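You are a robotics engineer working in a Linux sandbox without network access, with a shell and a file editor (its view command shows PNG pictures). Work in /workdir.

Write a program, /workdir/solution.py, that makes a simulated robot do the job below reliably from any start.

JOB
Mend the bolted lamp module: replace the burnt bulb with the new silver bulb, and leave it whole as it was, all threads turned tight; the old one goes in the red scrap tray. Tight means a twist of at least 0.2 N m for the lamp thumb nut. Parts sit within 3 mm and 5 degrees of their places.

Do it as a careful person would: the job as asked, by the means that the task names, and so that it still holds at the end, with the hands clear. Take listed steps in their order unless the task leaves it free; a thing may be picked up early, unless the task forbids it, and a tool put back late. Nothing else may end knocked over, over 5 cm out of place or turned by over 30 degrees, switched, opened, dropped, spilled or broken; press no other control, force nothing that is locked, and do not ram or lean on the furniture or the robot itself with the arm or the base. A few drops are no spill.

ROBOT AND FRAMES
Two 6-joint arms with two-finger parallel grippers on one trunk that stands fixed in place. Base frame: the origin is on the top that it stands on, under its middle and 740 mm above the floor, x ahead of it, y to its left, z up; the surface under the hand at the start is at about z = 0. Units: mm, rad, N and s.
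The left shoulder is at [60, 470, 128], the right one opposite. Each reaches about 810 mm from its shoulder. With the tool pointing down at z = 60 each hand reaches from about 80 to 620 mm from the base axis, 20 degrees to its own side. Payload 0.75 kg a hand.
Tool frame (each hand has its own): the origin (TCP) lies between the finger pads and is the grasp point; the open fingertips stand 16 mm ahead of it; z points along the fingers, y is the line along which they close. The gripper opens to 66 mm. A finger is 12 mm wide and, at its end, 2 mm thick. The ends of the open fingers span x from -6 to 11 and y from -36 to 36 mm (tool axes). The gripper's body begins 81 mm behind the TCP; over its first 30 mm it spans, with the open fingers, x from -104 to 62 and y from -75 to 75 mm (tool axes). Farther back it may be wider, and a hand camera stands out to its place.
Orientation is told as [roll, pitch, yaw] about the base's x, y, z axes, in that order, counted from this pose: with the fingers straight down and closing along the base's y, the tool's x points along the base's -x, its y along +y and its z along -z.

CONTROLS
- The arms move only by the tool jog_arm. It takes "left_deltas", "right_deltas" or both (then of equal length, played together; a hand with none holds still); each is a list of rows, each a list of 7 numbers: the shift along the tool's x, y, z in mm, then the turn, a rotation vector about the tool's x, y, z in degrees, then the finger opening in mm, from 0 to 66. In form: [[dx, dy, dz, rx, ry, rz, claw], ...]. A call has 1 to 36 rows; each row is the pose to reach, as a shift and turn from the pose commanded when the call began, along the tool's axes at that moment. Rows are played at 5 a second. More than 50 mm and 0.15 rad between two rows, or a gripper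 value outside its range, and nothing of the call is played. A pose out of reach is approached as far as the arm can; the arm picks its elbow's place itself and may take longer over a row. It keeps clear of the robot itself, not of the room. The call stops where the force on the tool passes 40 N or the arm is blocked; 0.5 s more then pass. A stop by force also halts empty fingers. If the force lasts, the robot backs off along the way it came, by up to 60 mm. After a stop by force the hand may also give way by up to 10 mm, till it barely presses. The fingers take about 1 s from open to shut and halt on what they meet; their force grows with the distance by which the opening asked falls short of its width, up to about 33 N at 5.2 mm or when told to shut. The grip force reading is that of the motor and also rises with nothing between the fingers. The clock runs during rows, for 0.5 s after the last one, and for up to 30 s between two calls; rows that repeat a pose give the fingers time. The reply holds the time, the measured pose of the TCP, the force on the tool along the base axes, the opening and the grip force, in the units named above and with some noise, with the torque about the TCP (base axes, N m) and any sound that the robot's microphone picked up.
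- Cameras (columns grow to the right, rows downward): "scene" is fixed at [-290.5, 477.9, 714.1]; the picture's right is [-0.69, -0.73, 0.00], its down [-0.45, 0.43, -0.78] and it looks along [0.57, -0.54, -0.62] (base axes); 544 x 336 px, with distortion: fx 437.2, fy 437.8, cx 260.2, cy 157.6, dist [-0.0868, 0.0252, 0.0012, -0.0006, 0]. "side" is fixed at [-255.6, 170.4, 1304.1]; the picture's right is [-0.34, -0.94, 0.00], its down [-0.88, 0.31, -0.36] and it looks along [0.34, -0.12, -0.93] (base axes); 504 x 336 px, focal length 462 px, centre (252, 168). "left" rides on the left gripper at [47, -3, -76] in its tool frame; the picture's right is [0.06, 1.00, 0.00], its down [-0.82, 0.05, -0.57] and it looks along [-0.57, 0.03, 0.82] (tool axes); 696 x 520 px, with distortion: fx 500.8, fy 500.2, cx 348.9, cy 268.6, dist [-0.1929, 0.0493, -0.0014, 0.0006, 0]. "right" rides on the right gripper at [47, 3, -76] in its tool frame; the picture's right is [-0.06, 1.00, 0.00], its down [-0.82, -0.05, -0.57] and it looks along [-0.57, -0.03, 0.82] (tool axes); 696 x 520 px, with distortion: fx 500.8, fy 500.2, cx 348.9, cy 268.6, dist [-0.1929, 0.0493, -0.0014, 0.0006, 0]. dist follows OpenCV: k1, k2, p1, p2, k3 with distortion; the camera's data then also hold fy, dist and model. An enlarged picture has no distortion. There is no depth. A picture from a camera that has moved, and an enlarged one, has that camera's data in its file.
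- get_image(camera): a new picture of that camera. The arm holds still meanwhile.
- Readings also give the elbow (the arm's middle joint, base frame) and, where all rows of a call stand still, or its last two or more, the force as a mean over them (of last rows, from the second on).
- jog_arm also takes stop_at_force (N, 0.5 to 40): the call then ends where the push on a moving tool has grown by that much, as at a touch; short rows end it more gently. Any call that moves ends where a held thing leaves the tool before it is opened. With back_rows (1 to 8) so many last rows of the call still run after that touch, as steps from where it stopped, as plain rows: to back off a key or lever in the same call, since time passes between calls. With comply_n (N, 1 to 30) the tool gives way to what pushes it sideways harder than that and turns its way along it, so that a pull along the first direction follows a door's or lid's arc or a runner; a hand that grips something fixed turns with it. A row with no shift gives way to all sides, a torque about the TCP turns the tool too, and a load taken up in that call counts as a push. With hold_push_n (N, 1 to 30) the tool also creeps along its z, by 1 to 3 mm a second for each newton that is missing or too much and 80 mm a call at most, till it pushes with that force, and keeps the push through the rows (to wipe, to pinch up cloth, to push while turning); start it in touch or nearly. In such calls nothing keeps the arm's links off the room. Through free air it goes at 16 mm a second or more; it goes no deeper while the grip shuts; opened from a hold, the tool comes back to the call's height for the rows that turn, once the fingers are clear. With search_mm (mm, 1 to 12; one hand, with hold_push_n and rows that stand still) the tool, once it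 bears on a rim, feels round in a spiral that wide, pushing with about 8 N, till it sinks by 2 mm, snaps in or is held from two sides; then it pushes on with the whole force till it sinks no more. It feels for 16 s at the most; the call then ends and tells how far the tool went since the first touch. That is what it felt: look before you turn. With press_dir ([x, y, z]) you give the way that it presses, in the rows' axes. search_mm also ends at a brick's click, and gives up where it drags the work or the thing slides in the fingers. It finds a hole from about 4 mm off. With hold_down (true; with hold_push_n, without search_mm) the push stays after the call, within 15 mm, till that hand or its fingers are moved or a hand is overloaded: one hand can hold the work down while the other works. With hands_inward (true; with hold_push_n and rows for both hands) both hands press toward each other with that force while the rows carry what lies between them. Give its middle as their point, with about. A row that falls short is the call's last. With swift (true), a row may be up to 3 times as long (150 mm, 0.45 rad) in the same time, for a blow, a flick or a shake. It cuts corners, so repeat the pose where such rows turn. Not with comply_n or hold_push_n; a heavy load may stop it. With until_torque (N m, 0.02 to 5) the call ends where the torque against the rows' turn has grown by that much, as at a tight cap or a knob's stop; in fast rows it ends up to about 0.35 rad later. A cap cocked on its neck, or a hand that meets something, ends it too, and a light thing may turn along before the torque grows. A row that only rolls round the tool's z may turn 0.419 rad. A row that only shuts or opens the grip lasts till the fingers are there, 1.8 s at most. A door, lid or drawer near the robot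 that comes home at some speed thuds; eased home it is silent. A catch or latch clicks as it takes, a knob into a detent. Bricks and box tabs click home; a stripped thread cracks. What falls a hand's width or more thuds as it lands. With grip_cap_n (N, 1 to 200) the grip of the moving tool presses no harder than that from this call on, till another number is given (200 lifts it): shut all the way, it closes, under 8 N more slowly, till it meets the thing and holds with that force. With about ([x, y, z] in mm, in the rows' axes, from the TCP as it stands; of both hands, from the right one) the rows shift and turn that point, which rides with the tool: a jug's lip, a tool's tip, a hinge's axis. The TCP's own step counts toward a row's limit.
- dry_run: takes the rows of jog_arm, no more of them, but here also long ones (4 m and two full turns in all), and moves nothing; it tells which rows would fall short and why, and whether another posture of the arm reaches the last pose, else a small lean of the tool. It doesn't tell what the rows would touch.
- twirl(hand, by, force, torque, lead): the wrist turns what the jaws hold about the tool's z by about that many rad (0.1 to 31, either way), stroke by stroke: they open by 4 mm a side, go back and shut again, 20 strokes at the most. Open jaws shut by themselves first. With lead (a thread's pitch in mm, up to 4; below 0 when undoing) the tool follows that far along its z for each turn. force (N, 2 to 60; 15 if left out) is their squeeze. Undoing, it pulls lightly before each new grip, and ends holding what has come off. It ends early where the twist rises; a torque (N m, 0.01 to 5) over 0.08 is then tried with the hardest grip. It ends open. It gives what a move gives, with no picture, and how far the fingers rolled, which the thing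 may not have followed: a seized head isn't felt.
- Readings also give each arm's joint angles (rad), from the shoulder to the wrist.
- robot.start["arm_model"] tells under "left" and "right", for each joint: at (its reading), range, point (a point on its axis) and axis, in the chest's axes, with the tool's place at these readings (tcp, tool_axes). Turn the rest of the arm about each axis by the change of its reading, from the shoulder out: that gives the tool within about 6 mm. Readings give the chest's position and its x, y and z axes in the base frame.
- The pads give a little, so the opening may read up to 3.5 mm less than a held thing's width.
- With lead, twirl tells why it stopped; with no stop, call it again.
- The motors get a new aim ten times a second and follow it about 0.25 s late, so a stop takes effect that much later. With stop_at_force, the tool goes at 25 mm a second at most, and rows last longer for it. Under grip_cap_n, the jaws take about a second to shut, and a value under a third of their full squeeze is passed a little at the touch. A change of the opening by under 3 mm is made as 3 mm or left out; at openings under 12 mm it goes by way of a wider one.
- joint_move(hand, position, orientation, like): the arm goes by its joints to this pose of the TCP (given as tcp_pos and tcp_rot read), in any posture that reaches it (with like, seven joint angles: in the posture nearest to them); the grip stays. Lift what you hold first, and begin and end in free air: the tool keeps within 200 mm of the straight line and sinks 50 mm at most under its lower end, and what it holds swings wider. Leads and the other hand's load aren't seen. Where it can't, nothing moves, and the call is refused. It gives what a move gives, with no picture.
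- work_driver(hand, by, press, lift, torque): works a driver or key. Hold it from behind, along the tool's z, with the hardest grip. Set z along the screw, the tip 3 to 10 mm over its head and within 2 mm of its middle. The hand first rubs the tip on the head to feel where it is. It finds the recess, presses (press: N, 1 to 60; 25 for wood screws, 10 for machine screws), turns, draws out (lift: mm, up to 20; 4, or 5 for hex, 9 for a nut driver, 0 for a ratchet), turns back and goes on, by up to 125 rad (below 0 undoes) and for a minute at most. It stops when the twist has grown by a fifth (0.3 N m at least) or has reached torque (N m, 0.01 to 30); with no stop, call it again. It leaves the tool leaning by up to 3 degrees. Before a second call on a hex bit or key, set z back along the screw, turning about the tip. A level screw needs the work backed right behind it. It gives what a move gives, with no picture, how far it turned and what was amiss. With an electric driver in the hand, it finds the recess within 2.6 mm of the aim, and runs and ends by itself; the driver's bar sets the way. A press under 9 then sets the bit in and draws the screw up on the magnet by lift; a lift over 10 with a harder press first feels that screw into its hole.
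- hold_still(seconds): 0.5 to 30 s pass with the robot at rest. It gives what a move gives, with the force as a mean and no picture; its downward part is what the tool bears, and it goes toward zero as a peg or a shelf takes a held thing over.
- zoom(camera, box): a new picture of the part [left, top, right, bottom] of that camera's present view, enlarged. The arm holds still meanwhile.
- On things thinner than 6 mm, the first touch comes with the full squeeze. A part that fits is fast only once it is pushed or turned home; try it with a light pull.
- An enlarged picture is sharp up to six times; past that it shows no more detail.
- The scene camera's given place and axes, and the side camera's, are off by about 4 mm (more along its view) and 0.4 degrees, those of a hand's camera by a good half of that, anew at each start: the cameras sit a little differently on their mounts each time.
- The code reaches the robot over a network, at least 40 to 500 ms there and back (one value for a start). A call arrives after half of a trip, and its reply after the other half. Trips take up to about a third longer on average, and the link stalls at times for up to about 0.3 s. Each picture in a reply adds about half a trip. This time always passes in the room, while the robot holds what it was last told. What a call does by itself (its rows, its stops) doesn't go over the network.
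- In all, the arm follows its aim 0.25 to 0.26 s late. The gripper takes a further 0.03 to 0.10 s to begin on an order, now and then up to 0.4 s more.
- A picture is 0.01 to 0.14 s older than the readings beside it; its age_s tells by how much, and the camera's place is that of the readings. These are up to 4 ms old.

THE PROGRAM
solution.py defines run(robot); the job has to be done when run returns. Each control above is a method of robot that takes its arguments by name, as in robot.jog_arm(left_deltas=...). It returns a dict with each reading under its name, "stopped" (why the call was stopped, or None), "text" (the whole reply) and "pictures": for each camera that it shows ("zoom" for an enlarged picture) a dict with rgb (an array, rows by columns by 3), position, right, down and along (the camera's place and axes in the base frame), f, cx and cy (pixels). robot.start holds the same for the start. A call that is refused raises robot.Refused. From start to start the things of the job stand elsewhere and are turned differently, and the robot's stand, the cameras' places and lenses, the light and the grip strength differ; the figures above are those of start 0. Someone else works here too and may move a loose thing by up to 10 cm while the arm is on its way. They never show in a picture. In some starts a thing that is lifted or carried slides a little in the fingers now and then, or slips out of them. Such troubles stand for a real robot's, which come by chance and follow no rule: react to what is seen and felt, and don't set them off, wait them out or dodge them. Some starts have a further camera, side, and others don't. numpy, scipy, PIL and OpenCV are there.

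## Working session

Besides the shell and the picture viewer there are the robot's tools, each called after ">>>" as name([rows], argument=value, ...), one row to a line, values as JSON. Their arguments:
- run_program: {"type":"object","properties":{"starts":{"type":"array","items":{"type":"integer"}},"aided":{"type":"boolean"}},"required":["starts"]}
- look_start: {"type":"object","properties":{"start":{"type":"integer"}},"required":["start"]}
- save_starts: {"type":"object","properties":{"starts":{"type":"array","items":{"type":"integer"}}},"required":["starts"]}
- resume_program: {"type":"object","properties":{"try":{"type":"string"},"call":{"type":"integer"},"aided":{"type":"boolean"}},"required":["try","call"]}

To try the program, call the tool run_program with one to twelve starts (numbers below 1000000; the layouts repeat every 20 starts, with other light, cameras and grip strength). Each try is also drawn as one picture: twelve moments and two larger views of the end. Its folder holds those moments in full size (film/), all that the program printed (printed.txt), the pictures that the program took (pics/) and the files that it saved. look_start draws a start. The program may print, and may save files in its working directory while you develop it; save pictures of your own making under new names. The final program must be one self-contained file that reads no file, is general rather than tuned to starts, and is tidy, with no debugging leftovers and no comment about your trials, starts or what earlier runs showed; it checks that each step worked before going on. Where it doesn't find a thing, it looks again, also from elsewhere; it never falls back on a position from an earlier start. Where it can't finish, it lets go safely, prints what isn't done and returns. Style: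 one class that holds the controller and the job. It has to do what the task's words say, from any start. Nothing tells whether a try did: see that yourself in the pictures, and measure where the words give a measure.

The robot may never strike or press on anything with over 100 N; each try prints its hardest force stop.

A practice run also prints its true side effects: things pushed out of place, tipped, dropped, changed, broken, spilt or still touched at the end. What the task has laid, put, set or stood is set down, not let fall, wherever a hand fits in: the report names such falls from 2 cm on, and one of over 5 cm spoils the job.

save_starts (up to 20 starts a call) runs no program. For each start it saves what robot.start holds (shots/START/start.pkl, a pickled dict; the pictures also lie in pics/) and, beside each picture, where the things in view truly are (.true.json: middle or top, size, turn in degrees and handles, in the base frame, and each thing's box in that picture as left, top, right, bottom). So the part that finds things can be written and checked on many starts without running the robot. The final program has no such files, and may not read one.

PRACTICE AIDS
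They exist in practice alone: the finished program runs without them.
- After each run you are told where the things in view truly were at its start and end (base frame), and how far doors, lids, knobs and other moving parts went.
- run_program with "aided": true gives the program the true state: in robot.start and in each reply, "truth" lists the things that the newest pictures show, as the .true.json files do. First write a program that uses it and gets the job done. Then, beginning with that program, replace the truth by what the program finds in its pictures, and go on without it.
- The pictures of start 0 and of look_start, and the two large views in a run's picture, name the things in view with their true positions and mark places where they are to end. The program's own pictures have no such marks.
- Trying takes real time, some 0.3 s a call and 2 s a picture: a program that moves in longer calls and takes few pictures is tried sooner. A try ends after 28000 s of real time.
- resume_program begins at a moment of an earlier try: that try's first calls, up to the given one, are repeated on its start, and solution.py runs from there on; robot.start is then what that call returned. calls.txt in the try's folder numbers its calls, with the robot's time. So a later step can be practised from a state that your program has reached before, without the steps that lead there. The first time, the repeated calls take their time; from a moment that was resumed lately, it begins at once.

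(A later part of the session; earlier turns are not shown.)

```bash
cd /workdir && cat dev/build.sh && dev/build.sh && cmp solution.py dev/old/solution_041.py && echo SAME && wc -l solution.py && ls
```

```text
#!/bin/bash
cd /workdir; cat dev/vis.py dev/models.py dev/ctl.py "$@" | grep -v -E '^from (vis|models|ctl) import' > solution.py; python3 -m py_compile solution.py
SAME
1770 solution.py
__pycache__
dev
pics
runs
shots
solution.py
start0
view
```

```bash
cd /workdir && sed -n 1,420p dev/ctl.py
```

```text
from vis import *
from models import *


def thing(name, body, height, reach, period, width=0, opening=0, pinches=(), tipping=0, seat=(0, 0, 0), ledges=()):
    """A loose thing, and what is known of it.

    reach: its radius; period: the turn that leaves it the same (0 if round); width, opening: how wide it is where it
    is gripped and how wide the fingers come; pinches: the heights at which they may grip, the best first; tipping: the
    lean from which it falls back on its foot; seat: its place in the module; ledges: where it may catch on its way in.
    """
    return SimpleNamespace(name=name, body=body, height=height, reach=reach, period=period, width=width,
                           opening=opening, pinches=pinches, tipping=tipping, seat=pose(seat), ledges=ledges, pose=None,
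                           lost=False, askew=False, fell=False, palette=np.zeros((TINTS, TINTS)), attempts=[])


# ---------------------------------------------------------------- planning

JOINTS = [0, 1, 3, 4, 5, 6]             # the six of the seven listed joints that move
JERK = np.array([0.1, 0.08, 0.2, 0.15, 0.18, 0.18])         # how far each joint may miss a small step
OPEN, SHUT = 66.0, 0.0
SHORT = 'out of reach'                  # the robot's words for a move that fell short
PAD = 8.0                               # how far the middle of the pads lies ahead of the TCP
FINGERTIP = 16.0                        # and how far the fingertips do
WRIST = 200.0                           # how far the wrist lies behind it
CRUISE = 99.0                           # the height at which things and fingertips clear the module
THREAD = 6.2                            # how far a nut goes down from the start of its thread
TIGHT = 0.31                            # N m: the 0.2 that the job asks for and a margin for the reading
BEARABLE = 6000.0                       # the highest cost of a plan that is still carried out
LOCAL_SPREAD = np.array([0.8, 0.8, 0.8, 0.3, 0.3, 0.3])     # the part of the tool's error that changes with posture
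PLAY = np.array([0.7, 0.7, 0.7, 0.5, 0.5, 0.5])             # how far the parts may sit off their places in the module
LEANING = ((0, 0, 0), (105, 0, 300), (400, 0, 0))           # an obstacle is taken to lean back, as the leaflet does
CELL = 4.0
TABLE = np.stack(np.meshgrid(np.arange(0, 600, CELL), np.arange(-540, 540, CELL), 0.0, indexing='ij'), -1)[:, :, 0]
SWEEP = np.array(list(product(range(0, 391, 130), range(-390, 391, 130), [10])))    # where lost things are looked for


def disc(radius):
    return cv2.getStructuringElement(cv2.MORPH_ELLIPSE, (2 * round(radius / CELL) + 1,) * 2)


def count_around(cells, kernel):
    return cv2.filter2D(np.float32(cells), -1, np.float32(kernel), borderType=cv2.BORDER_CONSTANT)


def table_distance(bodies):
    """About how far each cell of the table is from the bodies."""
    return distance(TABLE.reshape(-1, 3) + (0, 0, 2), bodies).reshape(TABLE.shape[:2])


def crowding(points, bodies, wanted=8.0):
    """A cost for points that have less room than wanted round the bodies; a high one for those that touch them."""
    room = distance(points, bodies) if bodies else np.inf
    return (np.maximum(wanted - room, 0) ** 2 + 100 * np.maximum(1.5 - room, 0) ** 2).sum()


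def cheapest(options, extra, limit=BEARABLE):
    """The best of the (cost, option) pairs once extra(option, the most it may cost) is added; or (inf, None)."""
    best = np.inf, None
    for cost, option in sorted(options, key=lambda pair: pair[0]):
        if cost >= limit:
            break
        cost += extra(option, limit - cost)
        if cost < limit:
            best, limit = (cost, option), cost
    return best


def aloft(tool, part=None, hold=None):
    """The tool's pose, raised if need be, so that the hand and what it holds clear the module."""
    low = carry(tool, hand_points(OPEN))[:, 2].min()
    return raised(tool, max(0, CRUISE - (min(low, lowest(part.body, tool @ hold)) if part else low)))


def middle_of(part):
    return carry(part.pose, (0, 0, part.height / 2))


def footing(part):
    """The part's pose, without a lean that is too small to be sure of, and not below the table."""
    T = levelled(part.pose) if stands(part.pose) else part.pose
    return raised(T, max(0, -lowest(part.body, T)))


def in_the_way(picture, bodies):
    """The fingers, what they hold and these bodies, in the frame of the camera that took the picture."""
    return picture['hand'] + [(body, picture['view'] @ T) for body, T in bodies]


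def inside(picture, match):
    """Points within the matched outline that the hand does not hide."""
    points = 0.7 * match.points + 0.3 * match.points.mean(0)
    return points[~hidden(points, picture['hand'], 1.0)]


def likeness(picture, part, points):
    """How much more (0 to 1) the colours at these points are like the part's than like the rest of the picture's."""
    if 'palette' not in picture:
        picture['palette'] = palette(picture, RAYS[::2, ::2].reshape(-1, 3) * 900)
    own = part.palette / part.palette.sum() if part.palette.any() else 5 * picture['palette']
    return (own / (own + picture['palette'] + 1e-4))[tints(picture, points)] ** 2


def evidence(picture, part, match):
    """How much a match speaks for the part being there, by its colours and by the edges that nothing else explains."""
    if match.score < 0.42:
        return 0.0
    pixels, normals = picture['known']
    apart = match.pixels[:, None] - pixels
    explained = ((np.abs((apart * normals).sum(2)) < 2) & (np.abs(apart).max(2) < 7)
                 & (np.abs(match.normals @ normals.T) > 0.97)).any(1)
    edges, alike = match.found[~explained], likeness(picture, part, inside(picture, match))
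    return (edges - 0.3).sum() / np.sqrt(len(edges) + 1) * min(1, 0.3 + alike.sum() / (len(alike) + 1))


def attitudes(part):
    """A grid of the turns that a thing may have come to rest in."""
    leans = [0] if part.body is TRAY else range(0, 91 if part.body is SLEEVE else 181, 18)
    return [rot('zyz', (spin - heading, lean, heading)) for lean in leans
            for heading in np.linspace(0, 360, max(1, round(20 * np.sin(np.radians(lean)))), endpoint=False)
            for spin in np.arange(0, part.period or 1, 500 / part.reach)]


def holds(part, straight):
    """The ways to hold the part as it lies: (a cost, its pose in the tool's frame). The straighter, the cheaper."""
    T = footing(part)
    if stands(T):
        level, pitches, grips = -yaw_of(T), [0] if straight else range(-40, 41, 8), [(part.pinches[0], 0)]
    else:
        level, pitches = np.degrees(np.arctan2(T[2, 1], T[2, 0])), range(-180, 180, 5)
        grips = product(part.pinches, (0, 4))
    spins = (-90, 90) if part.period == 180 else level + np.arange(0, 360, 15)
    ways = [(10 * (abs(pitch) + shallow + part.pinches[0] - pinch),
             upright((0, 0, pinch), spin, pitch) @ pose((0, 0, -shallow)))
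            for (pinch, shallow), spin, pitch in product(grips, spins, pitches)]
    if part.body is SLEEVE and not stands(T):
        ways += [(cost, END_FOR_END @ pose(turn=rot('z', -2 * level)) @ pads) for cost, pads in ways]
    if part.period == 180:
        ways += [(1000 + 10 * (abs(pitch) + roll),
                  pose((side * TAB, 0, part.height - 1), rot('y', side * roll)) @ upright((0, 0, 0), spin, pitch))
                 for side, roll, spin, pitch in product((-1, 1), (0, 10, 20), spins, range(-24, 25, 8))]
    for cost, pads in ways:
        if (T @ pads)[2, 2] < -0.57 and abs((T @ pads)[2, 1]) < 0.6:
            yield cost + 300 * abs((T @ pads)[2, 1]), pose((0, 0, PAD)) @ inv(pads)


def by_tab(hold):
    """Whether a plate is held by one tab only, as it is where there is no room to reach round both."""
    return abs(hold[1, 3]) > TAB / 2


def next_holds(hold, place):
    """The holds that may have to follow this one at the place: round both tabs, or steeper to stand a lying part up."""
    if lean_of(place) < 85:
        return [shifted(hold, (0, -hold[1, 3], 0))] * bool(by_tab(hold))
    pads, pitch = pose((0, 0, PAD)), np.degrees(np.arctan2(hold[0, 2], -hold[2, 2]))
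    steeper = pitch - np.copysign(lean_of(place) - 45, pitch)
    return [pads @ pose(turn=rot('yz', (steeper, spin))) @ inv(pads) @ hold for spin in (0, 180)]


def width_in(part, hold):
    return 2 if by_tab(hold) else part.width


def opening_for(part, hold):
    return 16 if by_tab(hold) else part.opening


def stand_off(tool):
    """The tool's pose drawn back along its fingers, to where it sees what lies between them from clear above."""
    return tool @ pose((0, 0, -np.clip(CRUISE + 25 - tool[2, 3], 45, 100 * tool[2, 2] ** 2 + 20)))


class Setback(Exception):
    """A step went wrong in a way that may be put right."""


class LampMender:
    def __init__(self, robot):
        self.robot = robot
        self.reading = dict(robot.start)
        self.arms = [self.new_arm(side) for side in ('left', 'right')]
        self.nuts = [thing('thumb nut', NUT, 22, 13, 0, 25.4, 40, (17, 13), 16, (0, y, 67.7), STUD_LEDGES[:1])
                     for y in STUDS]
        self.shield = thing('heat shield', SHIELD, 15, 59, 180, 52, OPEN, (10, 5, 1.5), 80, (0, 0, 65), STUD_LEDGES)
        self.sleeves = [thing('spacer sleeve', SLEEVE, 32, 8, 0, 15, 32, (24,), 16, (0, y, 33), STUD_LEDGES)
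                        for y in STUDS]
        self.clamp = thing('bulb clamp', CLAMP, 17, 59, 180, 52, OPEN, (12, 7, 2), 80, (0, 0, 30), STUD_LEDGES)
        self.old_bulb = thing('burnt bulb', BULB, 58, 35, 90, 17, 36, (47,), 32, (0, 0, 24), (30,))
        self.new_bulb = thing('new bulb', BULB, 58, 35, 90, 17, 36, (47,), 32, (0, 0, 24), (30,))
        self.tray = thing('scrap tray', TRAY, 35, 92, 90)
        self.cover = [self.clamp, *self.sleeves, self.shield, *self.nuts]
        self.things = [self.old_bulb, *self.cover, self.new_bulb, self.tray]
        self.module = None
        self.bare = np.zeros(TABLE.shape[:2], bool)
        self.seen = np.zeros(TABLE.shape[:2], bool)
        self.obstacles = []
        self.idle_twists = []

    # ------------------------------------------------------------ arms and readings

    def new_arm(self, side):
        model, chest = self.reading['arm_model'][side], np.array(self.reading['chest position'])
        axes = np.array(model['axis'])[JOINTS]
        arm = SimpleNamespace(
            side=side, sign=1 if side == 'left' else -1, at=np.degrees(model['at'])[JOINTS],
            limits=np.degrees(model['range'])[JOINTS], pivots=np.array(model['point'])[JOINTS] + chest,
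            axes=axes / np.linalg.norm(axes, axis=1)[:, None],
            zero=pose(model['tcp'] + chest, Rotation.from_matrix(np.transpose(model['tool_axes'])).as_matrix()),
            error=np.zeros(15), doubt=np.diag(np.r_[4, 1.5, 2, 2.5, 2.5, 3, 30, 20, 2, LOCAL_SPREAD] ** 2),
            table_colour=np.ones(3), grip=OPEN, q=None, held=None, hold=None, resting=False, placed=False, barred=[])
        self.read_arm(arm)
        sag, play = self.give(arm, arm.q)
        arm.aim = self.forward(arm, arm.q + sag + play * (0, 0.8, 0, 0, 0, 0))[0]
        picture = self.reading['pictures'][side]
        arm.mount = inv(self.forward(arm, arm.q)[0]) @ camera_pose(picture)
        match = search(picture, [(fingers(OPEN), pose())], inv(arm.mount),
                       lattice((9, 6, 10, 0, 0, 0), (0.5, 0.5, 1, 1, 1, 1)), (4, 4, 4, 0.25, 0.25, 0.25))
        arm.mount = inv(match.move) @ arm.mount
        return arm

    @staticmethod
    def forward(arm, q):
        """The tool's pose at joint angles q (degrees), and its shift and turn per degree of each joint."""
        turns = Rotation.from_rotvec(arm.axes * (q - arm.at)[:, None], degrees=True).as_matrix()
        T, pivots, axes = np.eye(4), [], []
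        for pivot, axis, turn in zip(arm.pivots, arm.axes, turns):
            pivots.append(carry(T, pivot))
            axes.append(T[:3, :3] @ axis)
            T = T @ pose(pivot - turn @ pivot, turn)
        T = T @ arm.zero
        return T, np.vstack([np.radians(np.cross(axes, T[:3, 3] - pivots)).T, np.transpose(axes)])

    def read_arm(self, arm):
        q = np.degrees(self.reading[arm.side + '_joint angles'])[JOINTS]
        read = pose(self.reading[arm.side + '_tcp_pos'],
                    Rotation.from_euler('xyz', self.reading[arm.side + '_tcp_rot']).as_matrix() @ DOWN)
        T, jacobian = self.forward(arm, q)
        weight = np.array([0.05] * 3 + [0.02] * 3) ** -2
        q = q + np.linalg.solve(jacobian.T * weight @ jacobian + 0.02 ** -2 * np.eye(6),
                                jacobian.T * weight @ difference(T, read))
        if arm.q is not None:
            keep = np.r_[np.ones(9), np.full(6, np.exp(-np.abs(q - arm.q).sum() / 60))]
            fresh = (1 - keep ** 2) * np.r_[np.zeros(9), LOCAL_SPREAD ** 2]
            arm.error, arm.doubt = arm.error * keep, arm.doubt * np.outer(keep, keep) + np.diag(fresh)
        arm.q, arm.gap = q, self.reading[arm.side + '_finger_gap']

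    def call(self, name, **arguments):
        try:
            reply = getattr(self.robot, name)(**arguments)
        except self.robot.Refused as refusal:
            raise Setback(f'the robot refused a call: {refusal}') from refusal
        if 'time' in reply:
            self.reading.update(reply)
            for arm in self.arms:
                self.read_arm(arm)
        return reply

    def tool(self, arm):
        """Where the tool truly is."""
        return shifted(self.forward(arm, arm.q + arm.error[:6])[0], arm.error[9:] + np.r_[arm.error[6:9], 0, 0, 0])

    def camera(self, arm):
        return self.tool(arm) @ arm.mount

    def joints_for(self, arm, goal, q):
        """The joint readings, next to q, at which the tool truly is at the goal; None if there are none."""
        goal = shifted(goal, -arm.error[9:] - np.r_[arm.error[6:9], 0, 0, 0])
        for _ in range(30):
            T, jacobian = self.forward(arm, q + arm.error[:6])
            miss = difference(T, goal)
            if np.abs(miss).max() < 0.005:
                return q
            step = np.linalg.solve(jacobian.T @ jacobian + 1e-4 * np.eye(6), jacobian.T @ miss)
            q = q + step * min(1, 25 / np.abs(step).max())
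        return None

    def reaches(self, arm, goal):
        """Whether the arm gets to the goal clear of the post, elbow and wrist still bent, no joint near its end."""
        shoulder, (wrist, palm) = arm.pivots[1], carry(goal, [(0, 0, -WRIST), (0, 0, -WRIST / 2)]) - arm.error[6:9]
        if not 150 < np.linalg.norm(wrist - shoulder) < 610 or abs(stance(goal)[5]) > 125:
            return False
        links = np.vstack([np.linspace(shoulder, wrist, 20), np.linspace(wrist, palm, 5)])
        if np.hypot(links[:, 0], links[:, 1]).min() < 65:
            return False
        if any(np.abs(difference(T, goal)).max() < 15 for T in arm.barred):
            return False
        q = self.joints_for(arm, goal, np.r_[60, 10, 80, 0, 90, 60 + arm.sign * stance(goal)[5]])
        return (q is not None and q[2] > 38 and q[4] > 15 and abs(q[3]) < 110
                and (q > arm.limits[:, 0] + 3).all() and (q < arm.limits[:, 1] - 3).all())

    @staticmethod
    def stretch(arm, place):
        return np.linalg.norm(place[..., :2] - arm.pivots[0, :2], axis=-1)

    def learn_error(self, arm, seen, noise):
        """Kalman step on the joints' offsets, the base's shift and a local remainder, from a seen tool pose."""
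        effect = np.c_[self.forward(arm, arm.q + arm.error[:6])[1], np.eye(6)[:, :3], np.eye(6)]
        gain = arm.doubt @ effect.T @ np.linalg.inv(effect @ arm.doubt @ effect.T + noise)
        before = arm.error
        for _ in range(3):
            arm.error = before + gain @ (difference(self.tool(arm), seen) + effect @ (arm.error - before))
        arm.doubt = arm.doubt - gain @ effect @ arm.doubt + np.diag(np.r_[np.zeros(9), 0.1 * LOCAL_SPREAD ** 2])

    # ------------------------------------------------------------ motion

    def give(self, arm, q):
        """Per joint (degrees): how far gravity holds it off its command, and how far friction does."""
        lever = self.forward(arm, q)[1][2]
        return (np.array([0, 0.164, 0.066, 0, 0, 0]) * lever,
                np.array([0.18, 0.17 + 0.115 * abs(lever[1]), 0.46, 0.2, 0.26, 0.24]))

    def play_rows(self, arm, aims, grips, **options):
        """Send the aims (poses as the robot reads them). Returns why the robot stopped or fell short, if it did."""
        arm.grip, stopped = grips[-1], ''
        for k in range(0, len(aims), 36):
            rows = [[*map(float, unnudge(inv(arm.aim) @ aim)), float(grip)]
                    for aim, grip in zip(aims[k:k + 36], grips[k:k + 36])]
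            before = self.tool(arm)
            reply = self.call('jog_arm', **{arm.side + '_deltas': rows}, **options)
            stopped = reply['stopped'] or (SHORT if SHORT in reply['text'] else '')
            arm.aim = aims[k:k + 36][-1]
            if stopped:
                arm.aim = self.forward(arm, arm.q + self.give(arm, arm.q)[0])[0]
            if arm.held and (arm.gap < width_in(arm.held, arm.hold) - 6 or 'left the tool' in stopped):
                part, arm.held = arm.held, None
                part.pose, part.fell = (self.tool(arm) if stopped else before) @ arm.hold, True
                self.miss(part)
            if stopped:
                break
        return stopped

    def jaws(self, arm, opening):
        self.play_rows(arm, [arm.aim] * 2, [opening] * 2)

    def glide(self, arm, *goals, speed=130.0, touching=False):
        """Move the tool through the goals in straight lines, leading each joint by its friction and sag."""
        poses, path = [self.tool(arm)], [arm.q]
        for goal in goals:
            start = poses[-1]
            way = difference(start, goal)
            rows = max(np.linalg.norm(way[:3]) / (speed / 5), np.linalg.norm(way[3:]) / 6, len(goals) == 1)
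            for share in np.linspace(0, 1, 1 + int(np.ceil(rows - 0.01)))[1:]:
                poses.append(shifted(start, way * share))
                path.append(self.joints_for(arm, poses[-1], path[-1]))
                if path[-1] is None:
                    raise Setback('a pose is out of reach')
        if len(path) == 1:
            return
        steps = np.diff(path, axis=0)
        heading = np.clip(steps * len(steps) / 0.03, -1, 1)
        gives = [self.give(arm, q) for q in path]
        commands = [q + sag + play * h for q, (sag, play), h in zip(path, gives, np.vstack([heading[:1], heading]))]
        commands += [commands[-1]] * 2 + [path[-1] + gives[-1][0]]
        aims = [arm.aim]
        for aim in (self.forward(arm, q)[0] for q in commands):
            way = difference(aims[-1], aim)
            count = 1 + int(max(np.linalg.norm(way[:3]) / 48, np.linalg.norm(way[3:]) / 8.3))
            aims += [shifted(aims[-1], way * (k + 1) / count) for k in range(count)]
        stopped = self.play_rows(arm, aims[1:], [arm.grip] * len(aims[1:]))
        if touching:
            return
        if not stopped:
            moved = (np.abs(arm.q - path[max(0, len(path) - 4)]) > 0.1) & (np.abs(heading[-1]) == 1)
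            arm.aim = self.forward(arm, commands[-1] - 0.4 * (path[-1] - arm.q) * moved)[0]
        elif stopped != SHORT:
            raise Setback('the arm was stopped on its way')
        elif np.abs(difference(self.tool(arm), poses[-1])).max() > 5:
            arm.barred.append(poses[-1])
            reached = np.argmin(np.abs(path - arm.q).sum(1))
            self.glide(arm, poses[max(0, reached - 2)], speed=50, touching=True)
            raise Setback('the arm cannot get there')

    def settle(self, arm, goal, tolerance=1.0, tries=4):
        """Edge up to a goal close by. A joint that is moved at all jerks, so each try moves as few as will do."""
        allowed = np.array([tolerance, tolerance, 1.2, 1.0, 1.0, 1.0])

        def outcome(joints):
            change = effect * joints @ np.linalg.lstsq(effect * joints, miss, rcond=None)[0]
            return ((change - miss) ** 2).sum() + ((effect * joints * JERK) ** 2).sum(), change
        for _ in range(tries):
            miss = difference(self.tool(arm), goal) / allowed
            if np.hypot(*miss[:2]) < 1 and np.abs(miss[2:]).max() < 1:
                return
            effect = self.forward(arm, arm.q + arm.error[:6])[1] / allowed[:, None]
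            outcomes = [outcome(joints) for joints in product((0, 1), repeat=6) if any(joints)]
            change = min(outcomes, key=lambda pair: pair[0])[1]
            self.glide(arm, shifted(self.tool(arm), change * allowed), speed=50)

    def travel(self, arm, goal):
        """Go to the goal, once the other arm is out of the way."""
        for other in self.arms:
            if other is not arm:
                self.rest(other)
        arm.resting = False
        self.cross(arm, goal)

    def cross(self, arm, goal):
        """Go to the goal up, across and down, bowing round what is too tall to pass over."""
        start, end = stance(self.tool(arm)), stance(goal)
        legs = 1 + int(max(np.linalg.norm((end - start)[:3]) / 50, np.linalg.norm((end - start)[3:]) / 17))
        load = [carry(arm.hold, arm.held.body['edges'][::10, :3])] if arm.held else []
        bulk = np.vstack([hand_points(OPEN), *load])

        def route(bow):
            stances = [start + (end - start) * share + (bow * np.sin(np.pi * share), 0, 0, 0, 0, 0)
                       for share in np.linspace(0, 1, legs + 1)]
            return [aloft(from_stance(x), arm.held, arm.hold) for x in stances]

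        def cost(bow):
            return abs(bow) + self.nearness(np.vstack([carry(T, bulk) for T in route(bow)]))
        self.glide(arm, *route(min((0, -30, 30, -60, -90), key=cost)), goal)

    def rest(self, arm):
        if not arm.resting:
            self.cross(arm, upright((230, 380 * arm.sign, 250)))
            arm.resting = True

    # ------------------------------------------------------------ seeing
```

```bash
cd /workdir && sed -n 420,860p dev/ctl.py
```

```text
    def standing(self):
        """The things that lie at known places."""
        return [part for part in self.things if part.pose is not None and not part.lost and not self.holder(part)]

    def scenery(self, *without):
        """The module and the things that lie at known places, as bodies in the base frame."""
        return [(BASE, self.module)] * (self.module is not None) + [
            (part.body, part.pose) for part in self.standing() if not any(part is other for other in without)]

    def own_bulk(self):
        """The robot's post and the feet of its arms, as bodies in the base frame."""
        feet = [(arm.pivots[0] + arm.error[6:9]) * (1, 1, 0) for arm in self.arms]
        middle = np.mean([arm.error[6:9] for arm in self.arms], axis=0)
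        return [(POST, pose(middle)), *[(ARM_BASE, pose(foot)) for foot in feet]]

    def nearness(self, points):
        """A cost for points of a passing hand that come near the robot itself or an obstacle."""
        return crowding(points, self.own_bulk()) + crowding(points, self.obstacles, 25)

    def label(self, arm, picture):
        """Note on a new picture what is known of its camera's pose, of the hand in it and of the table's colour."""
        held = [(arm.held.body, inv(arm.mount) @ arm.hold)] if arm.held else []
        hand = [(fingers(round(arm.gap)), inv(arm.mount)), *held]
        picture.update(view=inv(self.camera(arm)), hand=hand, table=arm.table_colour)
        return picture

    def snap(self, arm):
        return self.label(arm, self.call('get_image', camera=arm.side)['pictures'][arm.side])

    def look(self, arm):
        """A new picture, from which the pose of a held part and that of the tool are corrected."""
        picture = self.snap(arm)
        if arm.held:
            self.see_hold(arm, picture)
        if self.module is not None:
            self.see_module(arm, self.label(arm, picture))
        return self.label(arm, picture)

    def whole_module(self):
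        return [(BASE, pose())] + [(part.body, part.seat) for part in (self.old_bulb, *self.cover)]

    def see_module(self, arm, picture):
        """Correct the knowledge of the tool's pose by the module's edges. Returns whether they were seen.

        The parts in it make the match sure, but they have some play; the base's own edges then make it exact.
        """
        frame, parts = picture['view'] @ self.module, [part for part in self.standing() if self.seated(part)]
        bodies = [(BASE, pose())] + [(part.body, part.seat) for part in parts]
        blockers = in_the_way(picture, self.scenery(*parts)[1:])
        if arm.placed:
            match = search(picture, bodies, frame, lattice((4, 4, 0, 0, 0, 0), np.ones(6)),
                           (3, 3, 3, 1, 1, 1), blockers, tries=2)
        else:
            match = search(picture, bodies, frame, lattice((70, 70, 0, 0, 0, 10), (3.5, 3.5, 1, 1, 1, 2.5)),
                           (40, 40, 20, 5, 5, 5), blockers, slack=4, tries=6)
        if match.score < 0.42 or match.score * np.sqrt(match.count) < 3.9:
            return False
        blockers += [(body, frame @ match.move @ T) for body, T in bodies[1:]]
        exact = fit(picture, bodies[:1], frame @ match.move, PLAY, blockers, reach=(3, 2.5))
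        doubt = np.linalg.inv(match.information / 9 + 1e-4 * np.eye(6)) + np.diag(PLAY ** 2)
        information = exact.information / 9 + bool(parts) * np.linalg.inv(doubt)
        tool, axes = self.tool(arm), self.module[:3, :3].T
        lever = np.radians(np.cross(np.eye(3), self.module[:3, 3] - tool[:3, 3])).T
        effect = np.block([[axes, axes @ lever], [np.zeros((3, 3)), axes]])
        noise = np.linalg.inv(effect.T @ information @ effect + 1e-4 * np.eye(6)) + np.diag([0.1] * 3 + [0.04] * 3) ** 2
        self.learn_error(arm, self.module @ inv(match.move @ exact.move) @ inv(self.module) @ tool, noise)
        arm.placed = True
        return True

    def see_hold(self, arm, picture):
        """Correct the knowledge of how the part sits in the fingers, in which it may have slid and turned."""
        part, blockers = arm.held, in_the_way(picture, self.scenery())
        del blockers[1]
        pads = pose((3, 0, PAD))
        frame, bodies = inv(arm.mount) @ pads, [(part.body, inv(pads) @ arm.hold)]
        twist = 2.0 if part.body is BULB else 0.3
        match = search(picture, bodies, frame, lattice((2, 0, 2, 0, 0, 0), (0.5, 1, 1, 1, 1, 1)),
                       (1.5, 1, 1.5, 0.3, 0.7, twist), blockers, tries=2)
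        for far in (1, 2):
            wide = search(picture, bodies, frame, far * lattice((9, 0, 12, 0, 24, 0), (0.6, 1, 1.2, 1, 3, 1)),
                          (6 * far, 1, 6 * far, 0.5, 12 * far, 3 * twist), blockers, tries=4 * far)
            if wide.score > match.score + 0.04:
                match = wide
            if match.score > 0.42:
                break
        if match.score > 0.3:
            arm.hold = pads @ match.move @ bodies[0][1]

    def locate(self, picture, part, span):
        """Correct a thing's pose, known within span mm, from a picture. Returns whether it was seen there."""
        frame = pose(middle_of(part))
        bodies, step = [(part.body, inv(frame) @ part.pose)], span / 12 + 0.3
        turn = span if part.period or not stands(part.pose) else 0
        moves = lattice((span, span, 3 * part.askew, 0, 0, turn), (step, step, 3, 1, 1, 120 / part.reach))
        spread = (span, span, 2, 6, 6, span) if part.askew else (span, span, 1.2, 0.4, 0.4, turn / 2)
        blockers = in_the_way(picture, self.scenery(part))
        match = search(picture, bodies, picture['view'] @ frame, moves, spread, blockers, tries=3)
        if match.score < 0.36 or match.count < 30:
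            return False
        part.pose = frame @ match.move @ bodies[0][1]
        part.palette += palette(picture, inside(picture, match))
        return True

    def sight(self, arm, part, span):
        """Look at a thing where it should be."""
        if not self.locate(self.look(arm), part, span):
            self.miss(part)

    @staticmethod
    def miss(part):
        part.lost = True
        raise Setback(f'the {part.name} is not where it should be')

    # ------------------------------------------------------------ searching

    def table_cells(self, arm, picture, bodies):
        """Which cells of the table the picture shows beside these bodies, and which of them look like bare table."""
        points = carry(picture['view'], TABLE)
        seen, colour = within(picture, points), colours(picture, points)
        seen[seen] = ~hidden(points[seen], in_the_way(picture, bodies + self.own_bulk()), 3.0)
        sample = seen & (self.bare if (seen & self.bare).sum() > 200 else TABLE[..., 0] < 270)
        if sample.sum() >= 200:
            arm.table_colour = picture['table'] = np.median(colour[sample], axis=0)
        off = np.log(colour / arm.table_colour)
        light = off.mean(2)
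        return seen, seen & (np.linalg.norm(off - light[..., None], axis=2) < 0.07) & (light > -0.6)

    @staticmethod
    def blobs(seen, bare, reach):
        """The places where something about that large stands amid bare table, the clearest first."""
        inner, outer = disc(reach + 6), disc(reach + 36)
        marks = seen & ~bare
        filled, around = count_around(marks, inner), count_around(seen, outer) - count_around(seen, inner)
        stray = (count_around(marks, outer) - filled) / np.maximum(around, 1)
        merit = (filled / inner.sum() - stray) * (stray < 0.5) * (around > 0.3 * (outer.sum() - inner.sum()))
        peaks = (merit > 0.1) & (merit >= cv2.dilate(merit, disc(reach + 10)))
        return TABLE[peaks][np.argsort(-merit[peaks])][:5]

    def spot(self, arm, picture, bodies, reach, period, others):
        """The best match for upright bodies among what a picture shows on the table: (score, pose)."""
        view, blockers, best = picture['view'], in_the_way(picture, others), (0.0, None)
        span = 24 + 0.3 * reach
        moves = lattice((span, span, 0, 0, 0, 45), (2.5, 2.5, 1, 1, 1, 250 / reach))
        spread = (60, 60, 3, 1, 1, 90) if arm.placed else (60, 60, 20, 5, 5, 90)
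        for place in self.blobs(*self.table_cells(arm, picture, others), reach):
            for yaw in range(0, period, 90):
                frame = pose(place, rot('z', yaw))
                match = search(picture, bodies, view @ frame, moves, spread, blockers, tries=3)
                if match.count > 0.15 * sum(len(body['edges']) for body, _ in bodies) and match.score > best[0]:
                    best = match.score, frame @ match.move
        return best

    def lookouts(self, arm, x):
        views = [upright((x, y * arm.sign, 250), 0, 24) for y in (20, 170, 310)]
        return [view for view in views if self.reaches(arm, view)]

    def find_module(self):
        for x in (200, 260, 160):
            for arm in self.arms:
                for view in self.lookouts(arm, x):
                    self.travel(arm, view)
                    picture = self.look(arm)
                    score, found = self.spot(arm, picture, self.whole_module(), 90, 180, [])
                    if score > 0.5:
                        found = max(found, spun(found, 180), key=lambda T: fit(
                            picture, self.whole_module(), picture['view'] @ T, np.ones(6), picture['hand']).score)
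                        self.module = levelled(found, 0)
                        for part in (self.old_bulb, *self.cover):
                            part.pose = self.module @ part.seat
                        return
        raise RuntimeError('the module was not found')

    def take_bearings(self, arm):
        """Learn the arm's errors from several views of the module."""
        middle, seen = self.module[:3, 3], 0
        views = (230, 30, 0, 18), (200, 60, -40, 10), (170, 0, 35, 5), (230, 80, 0, 0), (200, 120, -60, 0)
        for height, side, yaw, pitch in views:
            for back in (0, 40, 80, 120):
                place = max(middle[0] - 20, 130), middle[1] + (side + back) * arm.sign, height
                view = upright(place, (yaw if back < 40 else -60) * arm.sign, pitch if back < 80 else 0)
                if self.reaches(arm, view):
                    self.travel(arm, view)
                    seen += self.see_module(arm, self.snap(arm))
                    break
            if seen == 3:
                return
        if not seen:
            raise Setback(f'the {arm.side} hand cannot make out the module')

    def survey(self, arm, x, scores):
        """Map the bare table on the arm's side, and look there for the tray and the new bulb."""
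        for view in self.lookouts(arm, x):
            self.travel(arm, view)
            picture = self.look(arm)
            seen, bare = self.table_cells(arm, picture, [])
            self.seen |= seen
            self.bare |= bare
            for part in (self.tray, self.new_bulb):
                bodies = [(part.body, pose())]
                score, found = self.spot(arm, picture, bodies, part.reach, part.period, self.scenery(part))
                if score > scores.get(part.name, 0.5):
                    scores[part.name], part.pose = score, levelled(found, 0)
                    self.locate(picture, part, 2)
                    part.pose = levelled(part.pose, 0)

    def mark_obstacles(self):
        """Whatever is large and no part of the job, and all beyond the mapped table, counts as a tall obstacle."""
        strange = np.uint8(self.seen & ~self.bare & (table_distance(self.scenery() + self.own_bulk()) > 25))
        strange = cv2.morphologyEx(cv2.morphologyEx(strange, cv2.MORPH_CLOSE, disc(8)), cv2.MORPH_OPEN, disc(8))
        count, labels = cv2.connectedComponents(strange)
        feet = [TABLE[labels == k] for k in range(1, count) if np.ptp(TABLE[labels == k], axis=0).max() > 150]
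        feet.append(np.array([(TABLE[self.seen][:, 0].max(), y, 0) for y in (-900, 900)]))
        self.obstacles = [(hull(np.vstack([foot + shift for shift in LEANING])), pose()) for foot in feet]

    def view_of(self, point, heading, arms):
        """One of the arms, and a pose with about that yaw from which it sees the point, beside what it may hold."""
        options = []
        for arm in arms:
            for aim in ((-95, 0, 270), (95, 0, 270)) if arm.held else ((0, -55, 240),):
                for yaw, pitch in product(range(-120, 121, 20), (20, 5, -10, -25)):
                    turn = upright((0, 0, 0), yaw, pitch)
                    view = aloft(shifted(turn, point - carry(turn @ arm.mount, aim)), arm.held, arm.hold)
                    cost = self.stretch(arm, view[:3, 3]) + 150 * arm.resting + 4 * abs(yaw - heading) - 4 * pitch
                    options.append((cost + 200 * bool(arm.held), (arm, view)))

        def extra(option, _):
            return 20 * self.nearness(carry(option[1], hand_points(OPEN))) if self.reaches(*option) else np.inf
        return cheapest(options, extra)[1]

    def twins(self, part):
        return [other for other in self.standing() if other.name == part.name and other is not part]

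    def likely_places(self, picture, part):
        """Where, on the table or on something known, the picture shows a lost thing's colours; the best first."""
        far, others = 900 * RAYS.reshape(-1, 3), self.scenery(part)
        eye, ends = inv(picture['view'])[:3, 3], carry(inv(picture['view']), far)
        x, y, _ = (eye + (ends - eye) * eye[2] / np.maximum(eye[2] - ends[:, 2:], 1)).T
        barred = self.obstacles + self.own_bulk() + [(twin.body, twin.pose) for twin in self.twins(part)]
        like = likeness(picture, part, far) * (1 - 0.6 * hidden(far, in_the_way(picture, others), 1.0))
        like *= within(picture, far) & (x > -120) & (np.abs(y) < 560)
        like *= ~hidden(carry(picture['view'], np.c_[x, y, 0 * x]), in_the_way(picture, barred), 3.0)
        like = like.reshape(RAYS.shape[:2])
        size, places = (part.reach + part.height / 2) / 500 / RAY_STEP, []
        for _ in range(6):
            around = cv2.GaussianBlur(like, (0, 0), size / 2)
            row, column = np.unravel_index(np.argmax(around), around.shape)
            if around[row, column] < 0.06:
                break
            cv2.circle(like, (int(column), int(row)), round(1.3 * size), 0, -1)
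            line = carry(inv(picture['view']), RAYS[row, column] * np.arange(40, 700, 2)[:, None])
            room = np.minimum(line[:, 2], distance(line, others))
            near, hit = np.argmax(room < max(8, 0.4 * part.reach)), np.argmax(room < 0) - max(5, part.height // 5)
            places += [line[k] for k in ((hit, near) if hit - near > 10 else (hit,)) if k > 0]
        return places

    def may_rest(self, part, T, slack):
        """Whether the part can lie in this pose: in touch with the table or with something on it, but not inside it."""
        others, points = self.scenery(part) + self.obstacles, carry(T, part.body['edges'][:, :3])
        room = np.minimum(distance(points, others), points[:, 2] + 8)
        props = distance(np.vstack([carry(B, body['edges'][:, :3]) for body, B in others]), [(part.body, T)])
        apart = all(np.linalg.norm(carry(T, (0, 0, part.height / 2)) - middle_of(twin)) > 1.5 * part.reach
                    for twin in self.twins(part))
        return apart and np.mean(room < -3) < 0.1 and min(room.min(), points[:, 2].min(), props.min()) < slack

    def sightings(self, picture, part, places):
        """The poses in which a picture may show a lost thing, the likeliest first."""
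        view, blockers, found = picture['view'], in_the_way(picture, self.scenery(part)), []
        centre = pose((0, 0, -part.height / 2))
        for place in places:
            frames = [view @ pose(place, turn) @ centre for turn in attitudes(part)]
            for _, T in scan(picture, part.body, frames, 8 + 0.6 * part.reach)[:12]:
                match = fit(picture, [(part.body, centre)], T @ inv(centre), np.full(6, 20), blockers,
                            reach=(10, 6, 4, 2.5, 2.5))
                T = inv(view) @ T @ inv(centre) @ match.move @ centre
                if evidence(picture, part, match) > 1 and self.may_rest(part, T, 12):
                    found.append((evidence(picture, part, match), T))
        distinct = []
        for _, T in sorted(found, key=lambda pair: -pair[0]):
            if all(np.linalg.norm((T - other)[:3] @ (0, 0, 15, 1)) + np.linalg.norm((T - other)[:3, 3]) > 8
                   for other in distinct):
                distinct.append(T)
        return distinct[:5]

    def confirm(self, part, T, first, second):
        """Check a pose seen in the first picture by the second: (the evidence of both, the pose corrected)."""
        middle = carry(T, (0, 0, part.height / 2))
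        a, b = (middle - inv(picture['view'])[:3, 3] for picture in (first, second))
        if a @ b > 0.98 * np.linalg.norm(a) * np.linalg.norm(b):
            return 0.0, T
        frame = pose(middle, Rotation.align_vectors([a], [(0, 0, 1)])[0].as_matrix())
        bodies, others = [(part.body, inv(frame) @ T)], self.scenery(part)
        match = search(second, bodies, second['view'] @ frame, lattice((3, 3, 24, 0, 0, 0), (1.5, 1.5, 1.5, 1, 1, 1)),
                       (2, 2, 12, 6, 6, 6), in_the_way(second, others), tries=3)
        frame = frame @ match.move
        again = fit(first, bodies, first['view'] @ frame, (2, 2, 0.5, 1, 1, 1), in_the_way(first, others))
        merits, T = (evidence(first, part, again), evidence(second, part, match)), frame @ bodies[0][1]
        return sum(merits) * (min(merits) > 1.5 and self.may_rest(part, T, 4.5)), T

    def hunt(self, part):
        """Find a thing that has fallen or was moved, however it lies now.

        The hands look all over the table, nearest first, and follow up each new lead from two sides.
        """
        last, part.askew = part.pose[:3, 3] * (1, 1, 0), part.body is not TRAY
        stops = [(last + (x, y, 10), -y, 0) for x, y in ((0, 0), (0, 80), (0, -80), (-80, 0), (80, 0))]
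        stops += [(point, 0, 0) for point in sorted(SWEEP, key=lambda point: np.linalg.norm(point - last))]
        obvious = [part.pose] + [self.module @ part.seat] * (part.body is not TRAY)
        earlier, leads, best, demand = [], [], (0.0, None), 10.0
        while stops and best[0] < demand:
            point, heading, depth = stops.pop(0)
            arm, view = self.view_of(point, heading, self.arms) or (None, None)
            if not arm:
                continue
            self.travel(arm, view)
            picture = self.look(arm)
            picture['known'] = edge_normals(picture, *outline(picture, in_the_way(picture, self.scenery(part))))
            places = self.likely_places(picture, part)
            sightings = self.sightings(picture, part, places)
            for other, former in earlier:
                best = max([best, *[self.confirm(part, T, picture, other) for T in sightings + obvious],
                            *[self.confirm(part, T, other, picture) for T in former]], key=lambda pair: pair[0])
            earlier, demand = earlier[-2:] + [(picture, sightings[:2])], max(7, demand - 0.4)
            fresh = [lead for lead in [T[:3, 3] for T in sightings[:1]] + places[:2]
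                     if all(np.linalg.norm(lead - other) > 25 + 0.5 * part.reach for other in leads)]
            if fresh and depth < 2 and len(leads) < 16:
                leads.append(fresh[0])
                stops[:0] = [(fresh[0] - 60 * rot('z', yaw)[:, 0], yaw, depth + 1)
                             for yaw in (yaw_of(view) - 60, yaw_of(view) + 60)]
        if best[0] < 4:
            raise RuntimeError(f'the {part.name} was not found')
        alike = [spun(best[1], turn) for turn in range(0, 360, part.period or 360)]
        part.pose = max(alike, key=lambda T: T[:3, 1] @ part.pose[:3, 1])
        part.pose, part.lost = footing(part), False

    # ------------------------------------------------------------ choosing grips and places

    def hindrance(self, arm, part, tool, opening, *also):
        """A cost for how the hand, beside the part, crowds the table and all else; it must also reach these poses."""
        hand, others = hand_points(opening), self.scenery(part)
        points = carry(tool, hand)
        cost = 100 * (np.maximum(2.4 - 0.09 * hand[:, 2] - points[:, 2], 0) ** 2).sum()
        if cost > BEARABLE or not all(self.reaches(arm, T) for T in (aloft(stand_off(tool)), *also, tool)):
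            return np.inf
        edges = np.vstack([carry(T, body['edges'][::3, :3]) for body, T in others])
        return (cost + crowding(points, others + self.own_bulk() + self.obstacles)
                + 10 * crowding(edges, [(HAND, tool)]) + crowding(edges, [(fingers(opening), tool)], 0))

    def awkwardness(self, arm, part, hold, place):
        """A cost for holding the part so at this place."""
        tool = place @ inv(hold)
        return self.hindrance(arm, part, tool, opening_for(part, hold), aloft(tool, part, hold))

    @staticmethod
    def wrist_cost(arm, tool):
        return 0.3 * abs(yaw_of(tool) + 15 * arm.sign)

    def landing(self, arm, part, hold, places, limit=BEARABLE):
        """The best of the (cost, place) pairs for setting down the part held so, with room for its next grip."""
        def extra(place, limit):
            cost = self.awkwardness(arm, part, hold, place)
            later = [self.awkwardness(arm, part, way, place) for way in next_holds(hold, place) if cost < limit]
            return cost + min(min(later, default=0), 3000)
        options = [(cost + self.wrist_cost(arm, place @ inv(hold)), place) for cost, place in places]
        return cheapest(options, extra, limit)

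    def destination(self, part):
        """Where the part is to end, in all the turns that will do: (cost, place) pairs."""
        if part is self.old_bulb:
            return [(3 * np.hypot(*shift), levelled(self.tray.pose, 4) @ pose((*shift, 0), rot('z', turn)))
                    for shift in ((0, 0), (20, 0), (-20, 0), (0, 20), (0, -20)) for turn in range(0, 360, 15)]
        return [(300 * (turn == part.period == 180), spun(self.module @ part.seat, turn))
                for turn in range(0, 360, part.period or 15)]

    def plan(self, part, places=()):
        """The arm and the hold with which to take the part, and to get it to one of the places if any are given."""
        start, ways = footing(part), list(holds(part, self.on_stud(part)))
        ends, options = np.array([start[:3, 3], *[place[:3, 3] for _, place in places]]), []
        for arm in self.arms:
            effort = self.stretch(arm, ends).max() + 50 * arm.resting + (0 if places else self.cramp(arm, part))
            options += [(cost + effort + self.wrist_cost(arm, start @ inv(hold)), (arm, hold)) for cost, hold in ways]

        def extra(option, limit):
            arm, hold = option
            failures = sum(side == arm.side and np.abs(difference(tool, start @ inv(hold))).max() < 10
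                           for side, tool in part.attempts)
            cost = self.awkwardness(arm, part, hold, start) + 150 * failures
            return cost + self.landing(arm, part, hold, places, limit - cost)[0] if places and cost < limit else cost
        return cheapest(options, extra)[1]

    def room(self, part, yaw):
        """For each cell of the table, how much room there is round the part when it stands there with this yaw."""
        clear = np.minimum(table_distance(self.scenery() + self.own_bulk() + self.obstacles),
                           CELL * cv2.distanceTransform(np.uint8(self.bare), cv2.DIST_L2, 5) + 6)
        if part.period == 180 and yaw is not None:
            return cv2.erode(np.float32(clear), np.ones((1, 15) if yaw % 180 == 0 else (15, 1), np.uint8)) - 26
        return clear - part.reach

    def free_spots(self, arm, part, turning):
        """Where the arm may set the part on the bare table, the best first: (cost, (spot, the yaw it needs, if any)).

        Near its destination is good, and so is ample room, above all where it is to be turned on its foot.
        """
        home, spots, options = self.destination(part)[0][1][:3, 3], TABLE[::3, ::3], []
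        strain = np.maximum(self.stretch(self.arms[int(home[1] < 0)], spots) - 480, 0)
        remoteness = np.linalg.norm(spots - home, axis=2) + 3 * strain
        for yaw in [None] * (turning or part.period != 180) + [0, 90] * (part.period == 180):
            room = self.room(part, yaw)[::3, ::3]
            tightness = 12 * np.maximum(90 - room, 0) if turning else 5 * np.maximum(45 - room, 0)
            cost = remoteness + tightness + 1000 * (turning and yaw is not None) + 100 * np.maximum(12 - room, 0)
            usable = (room > 5) & (spots[..., 0] > 95) & (self.stretch(arm, spots) < 680)
            options += [(c, (spot, yaw)) for c, spot in zip(cost[usable], spots[usable])]
        return sorted(options, key=lambda pair: pair[0])

    def cramp(self, arm, part):
        """A cost for the arm having few good spots to set the part on."""
        costs = [cost for cost, _ in self.free_spots(arm, part, not stands(part.pose))]
        return np.clip(min(costs[10:], default=np.inf) - 700, 0, 2000)

    def free_place(self, arm):
        """A place for the held part on the bare table, close to where it belongs, as upright as the hand can get it."""
        part, hold = arm.held, arm.hold
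        approach = hold[2, :3]
        turning = bool(approach[2] > -0.7)
        axis = np.array([approach[1], -approach[0], 0]) / max(np.hypot(*approach[:2]), 1e-9)
        leans = [*range(0, part.tipping + 1, 8), 90, 180] if turning else [0]
        futile = max(part.tipping, 215 - lean_of(hold))

        def best_at(option, limit):
            spot, yaw = option
            places = []
            for lean in leans:
                leaning = nudge(np.r_[0, 0, 0, -lean * axis])
                leaning = raised(leaning, -lowest(part.body, leaning))
                turns = range(0, 360, 15) if yaw is None else (yaw, yaw + 180)
                cost = 10 * lean + 600 * (lean > part.tipping) + 1500 * (lean > futile)
                places += [(cost, pose(spot, rot('z', turn)) @ leaning) for turn in turns]
            return self.landing(arm, part, hold, places, limit)
        options = self.free_spots(arm, part, turning)
        ranks = np.unique(np.int32(np.linspace(0, 1, 70 if turning else 300, endpoint=False) ** 2 * len(options)))
        shortlist = [options[rank] for rank in ranks if options]
```

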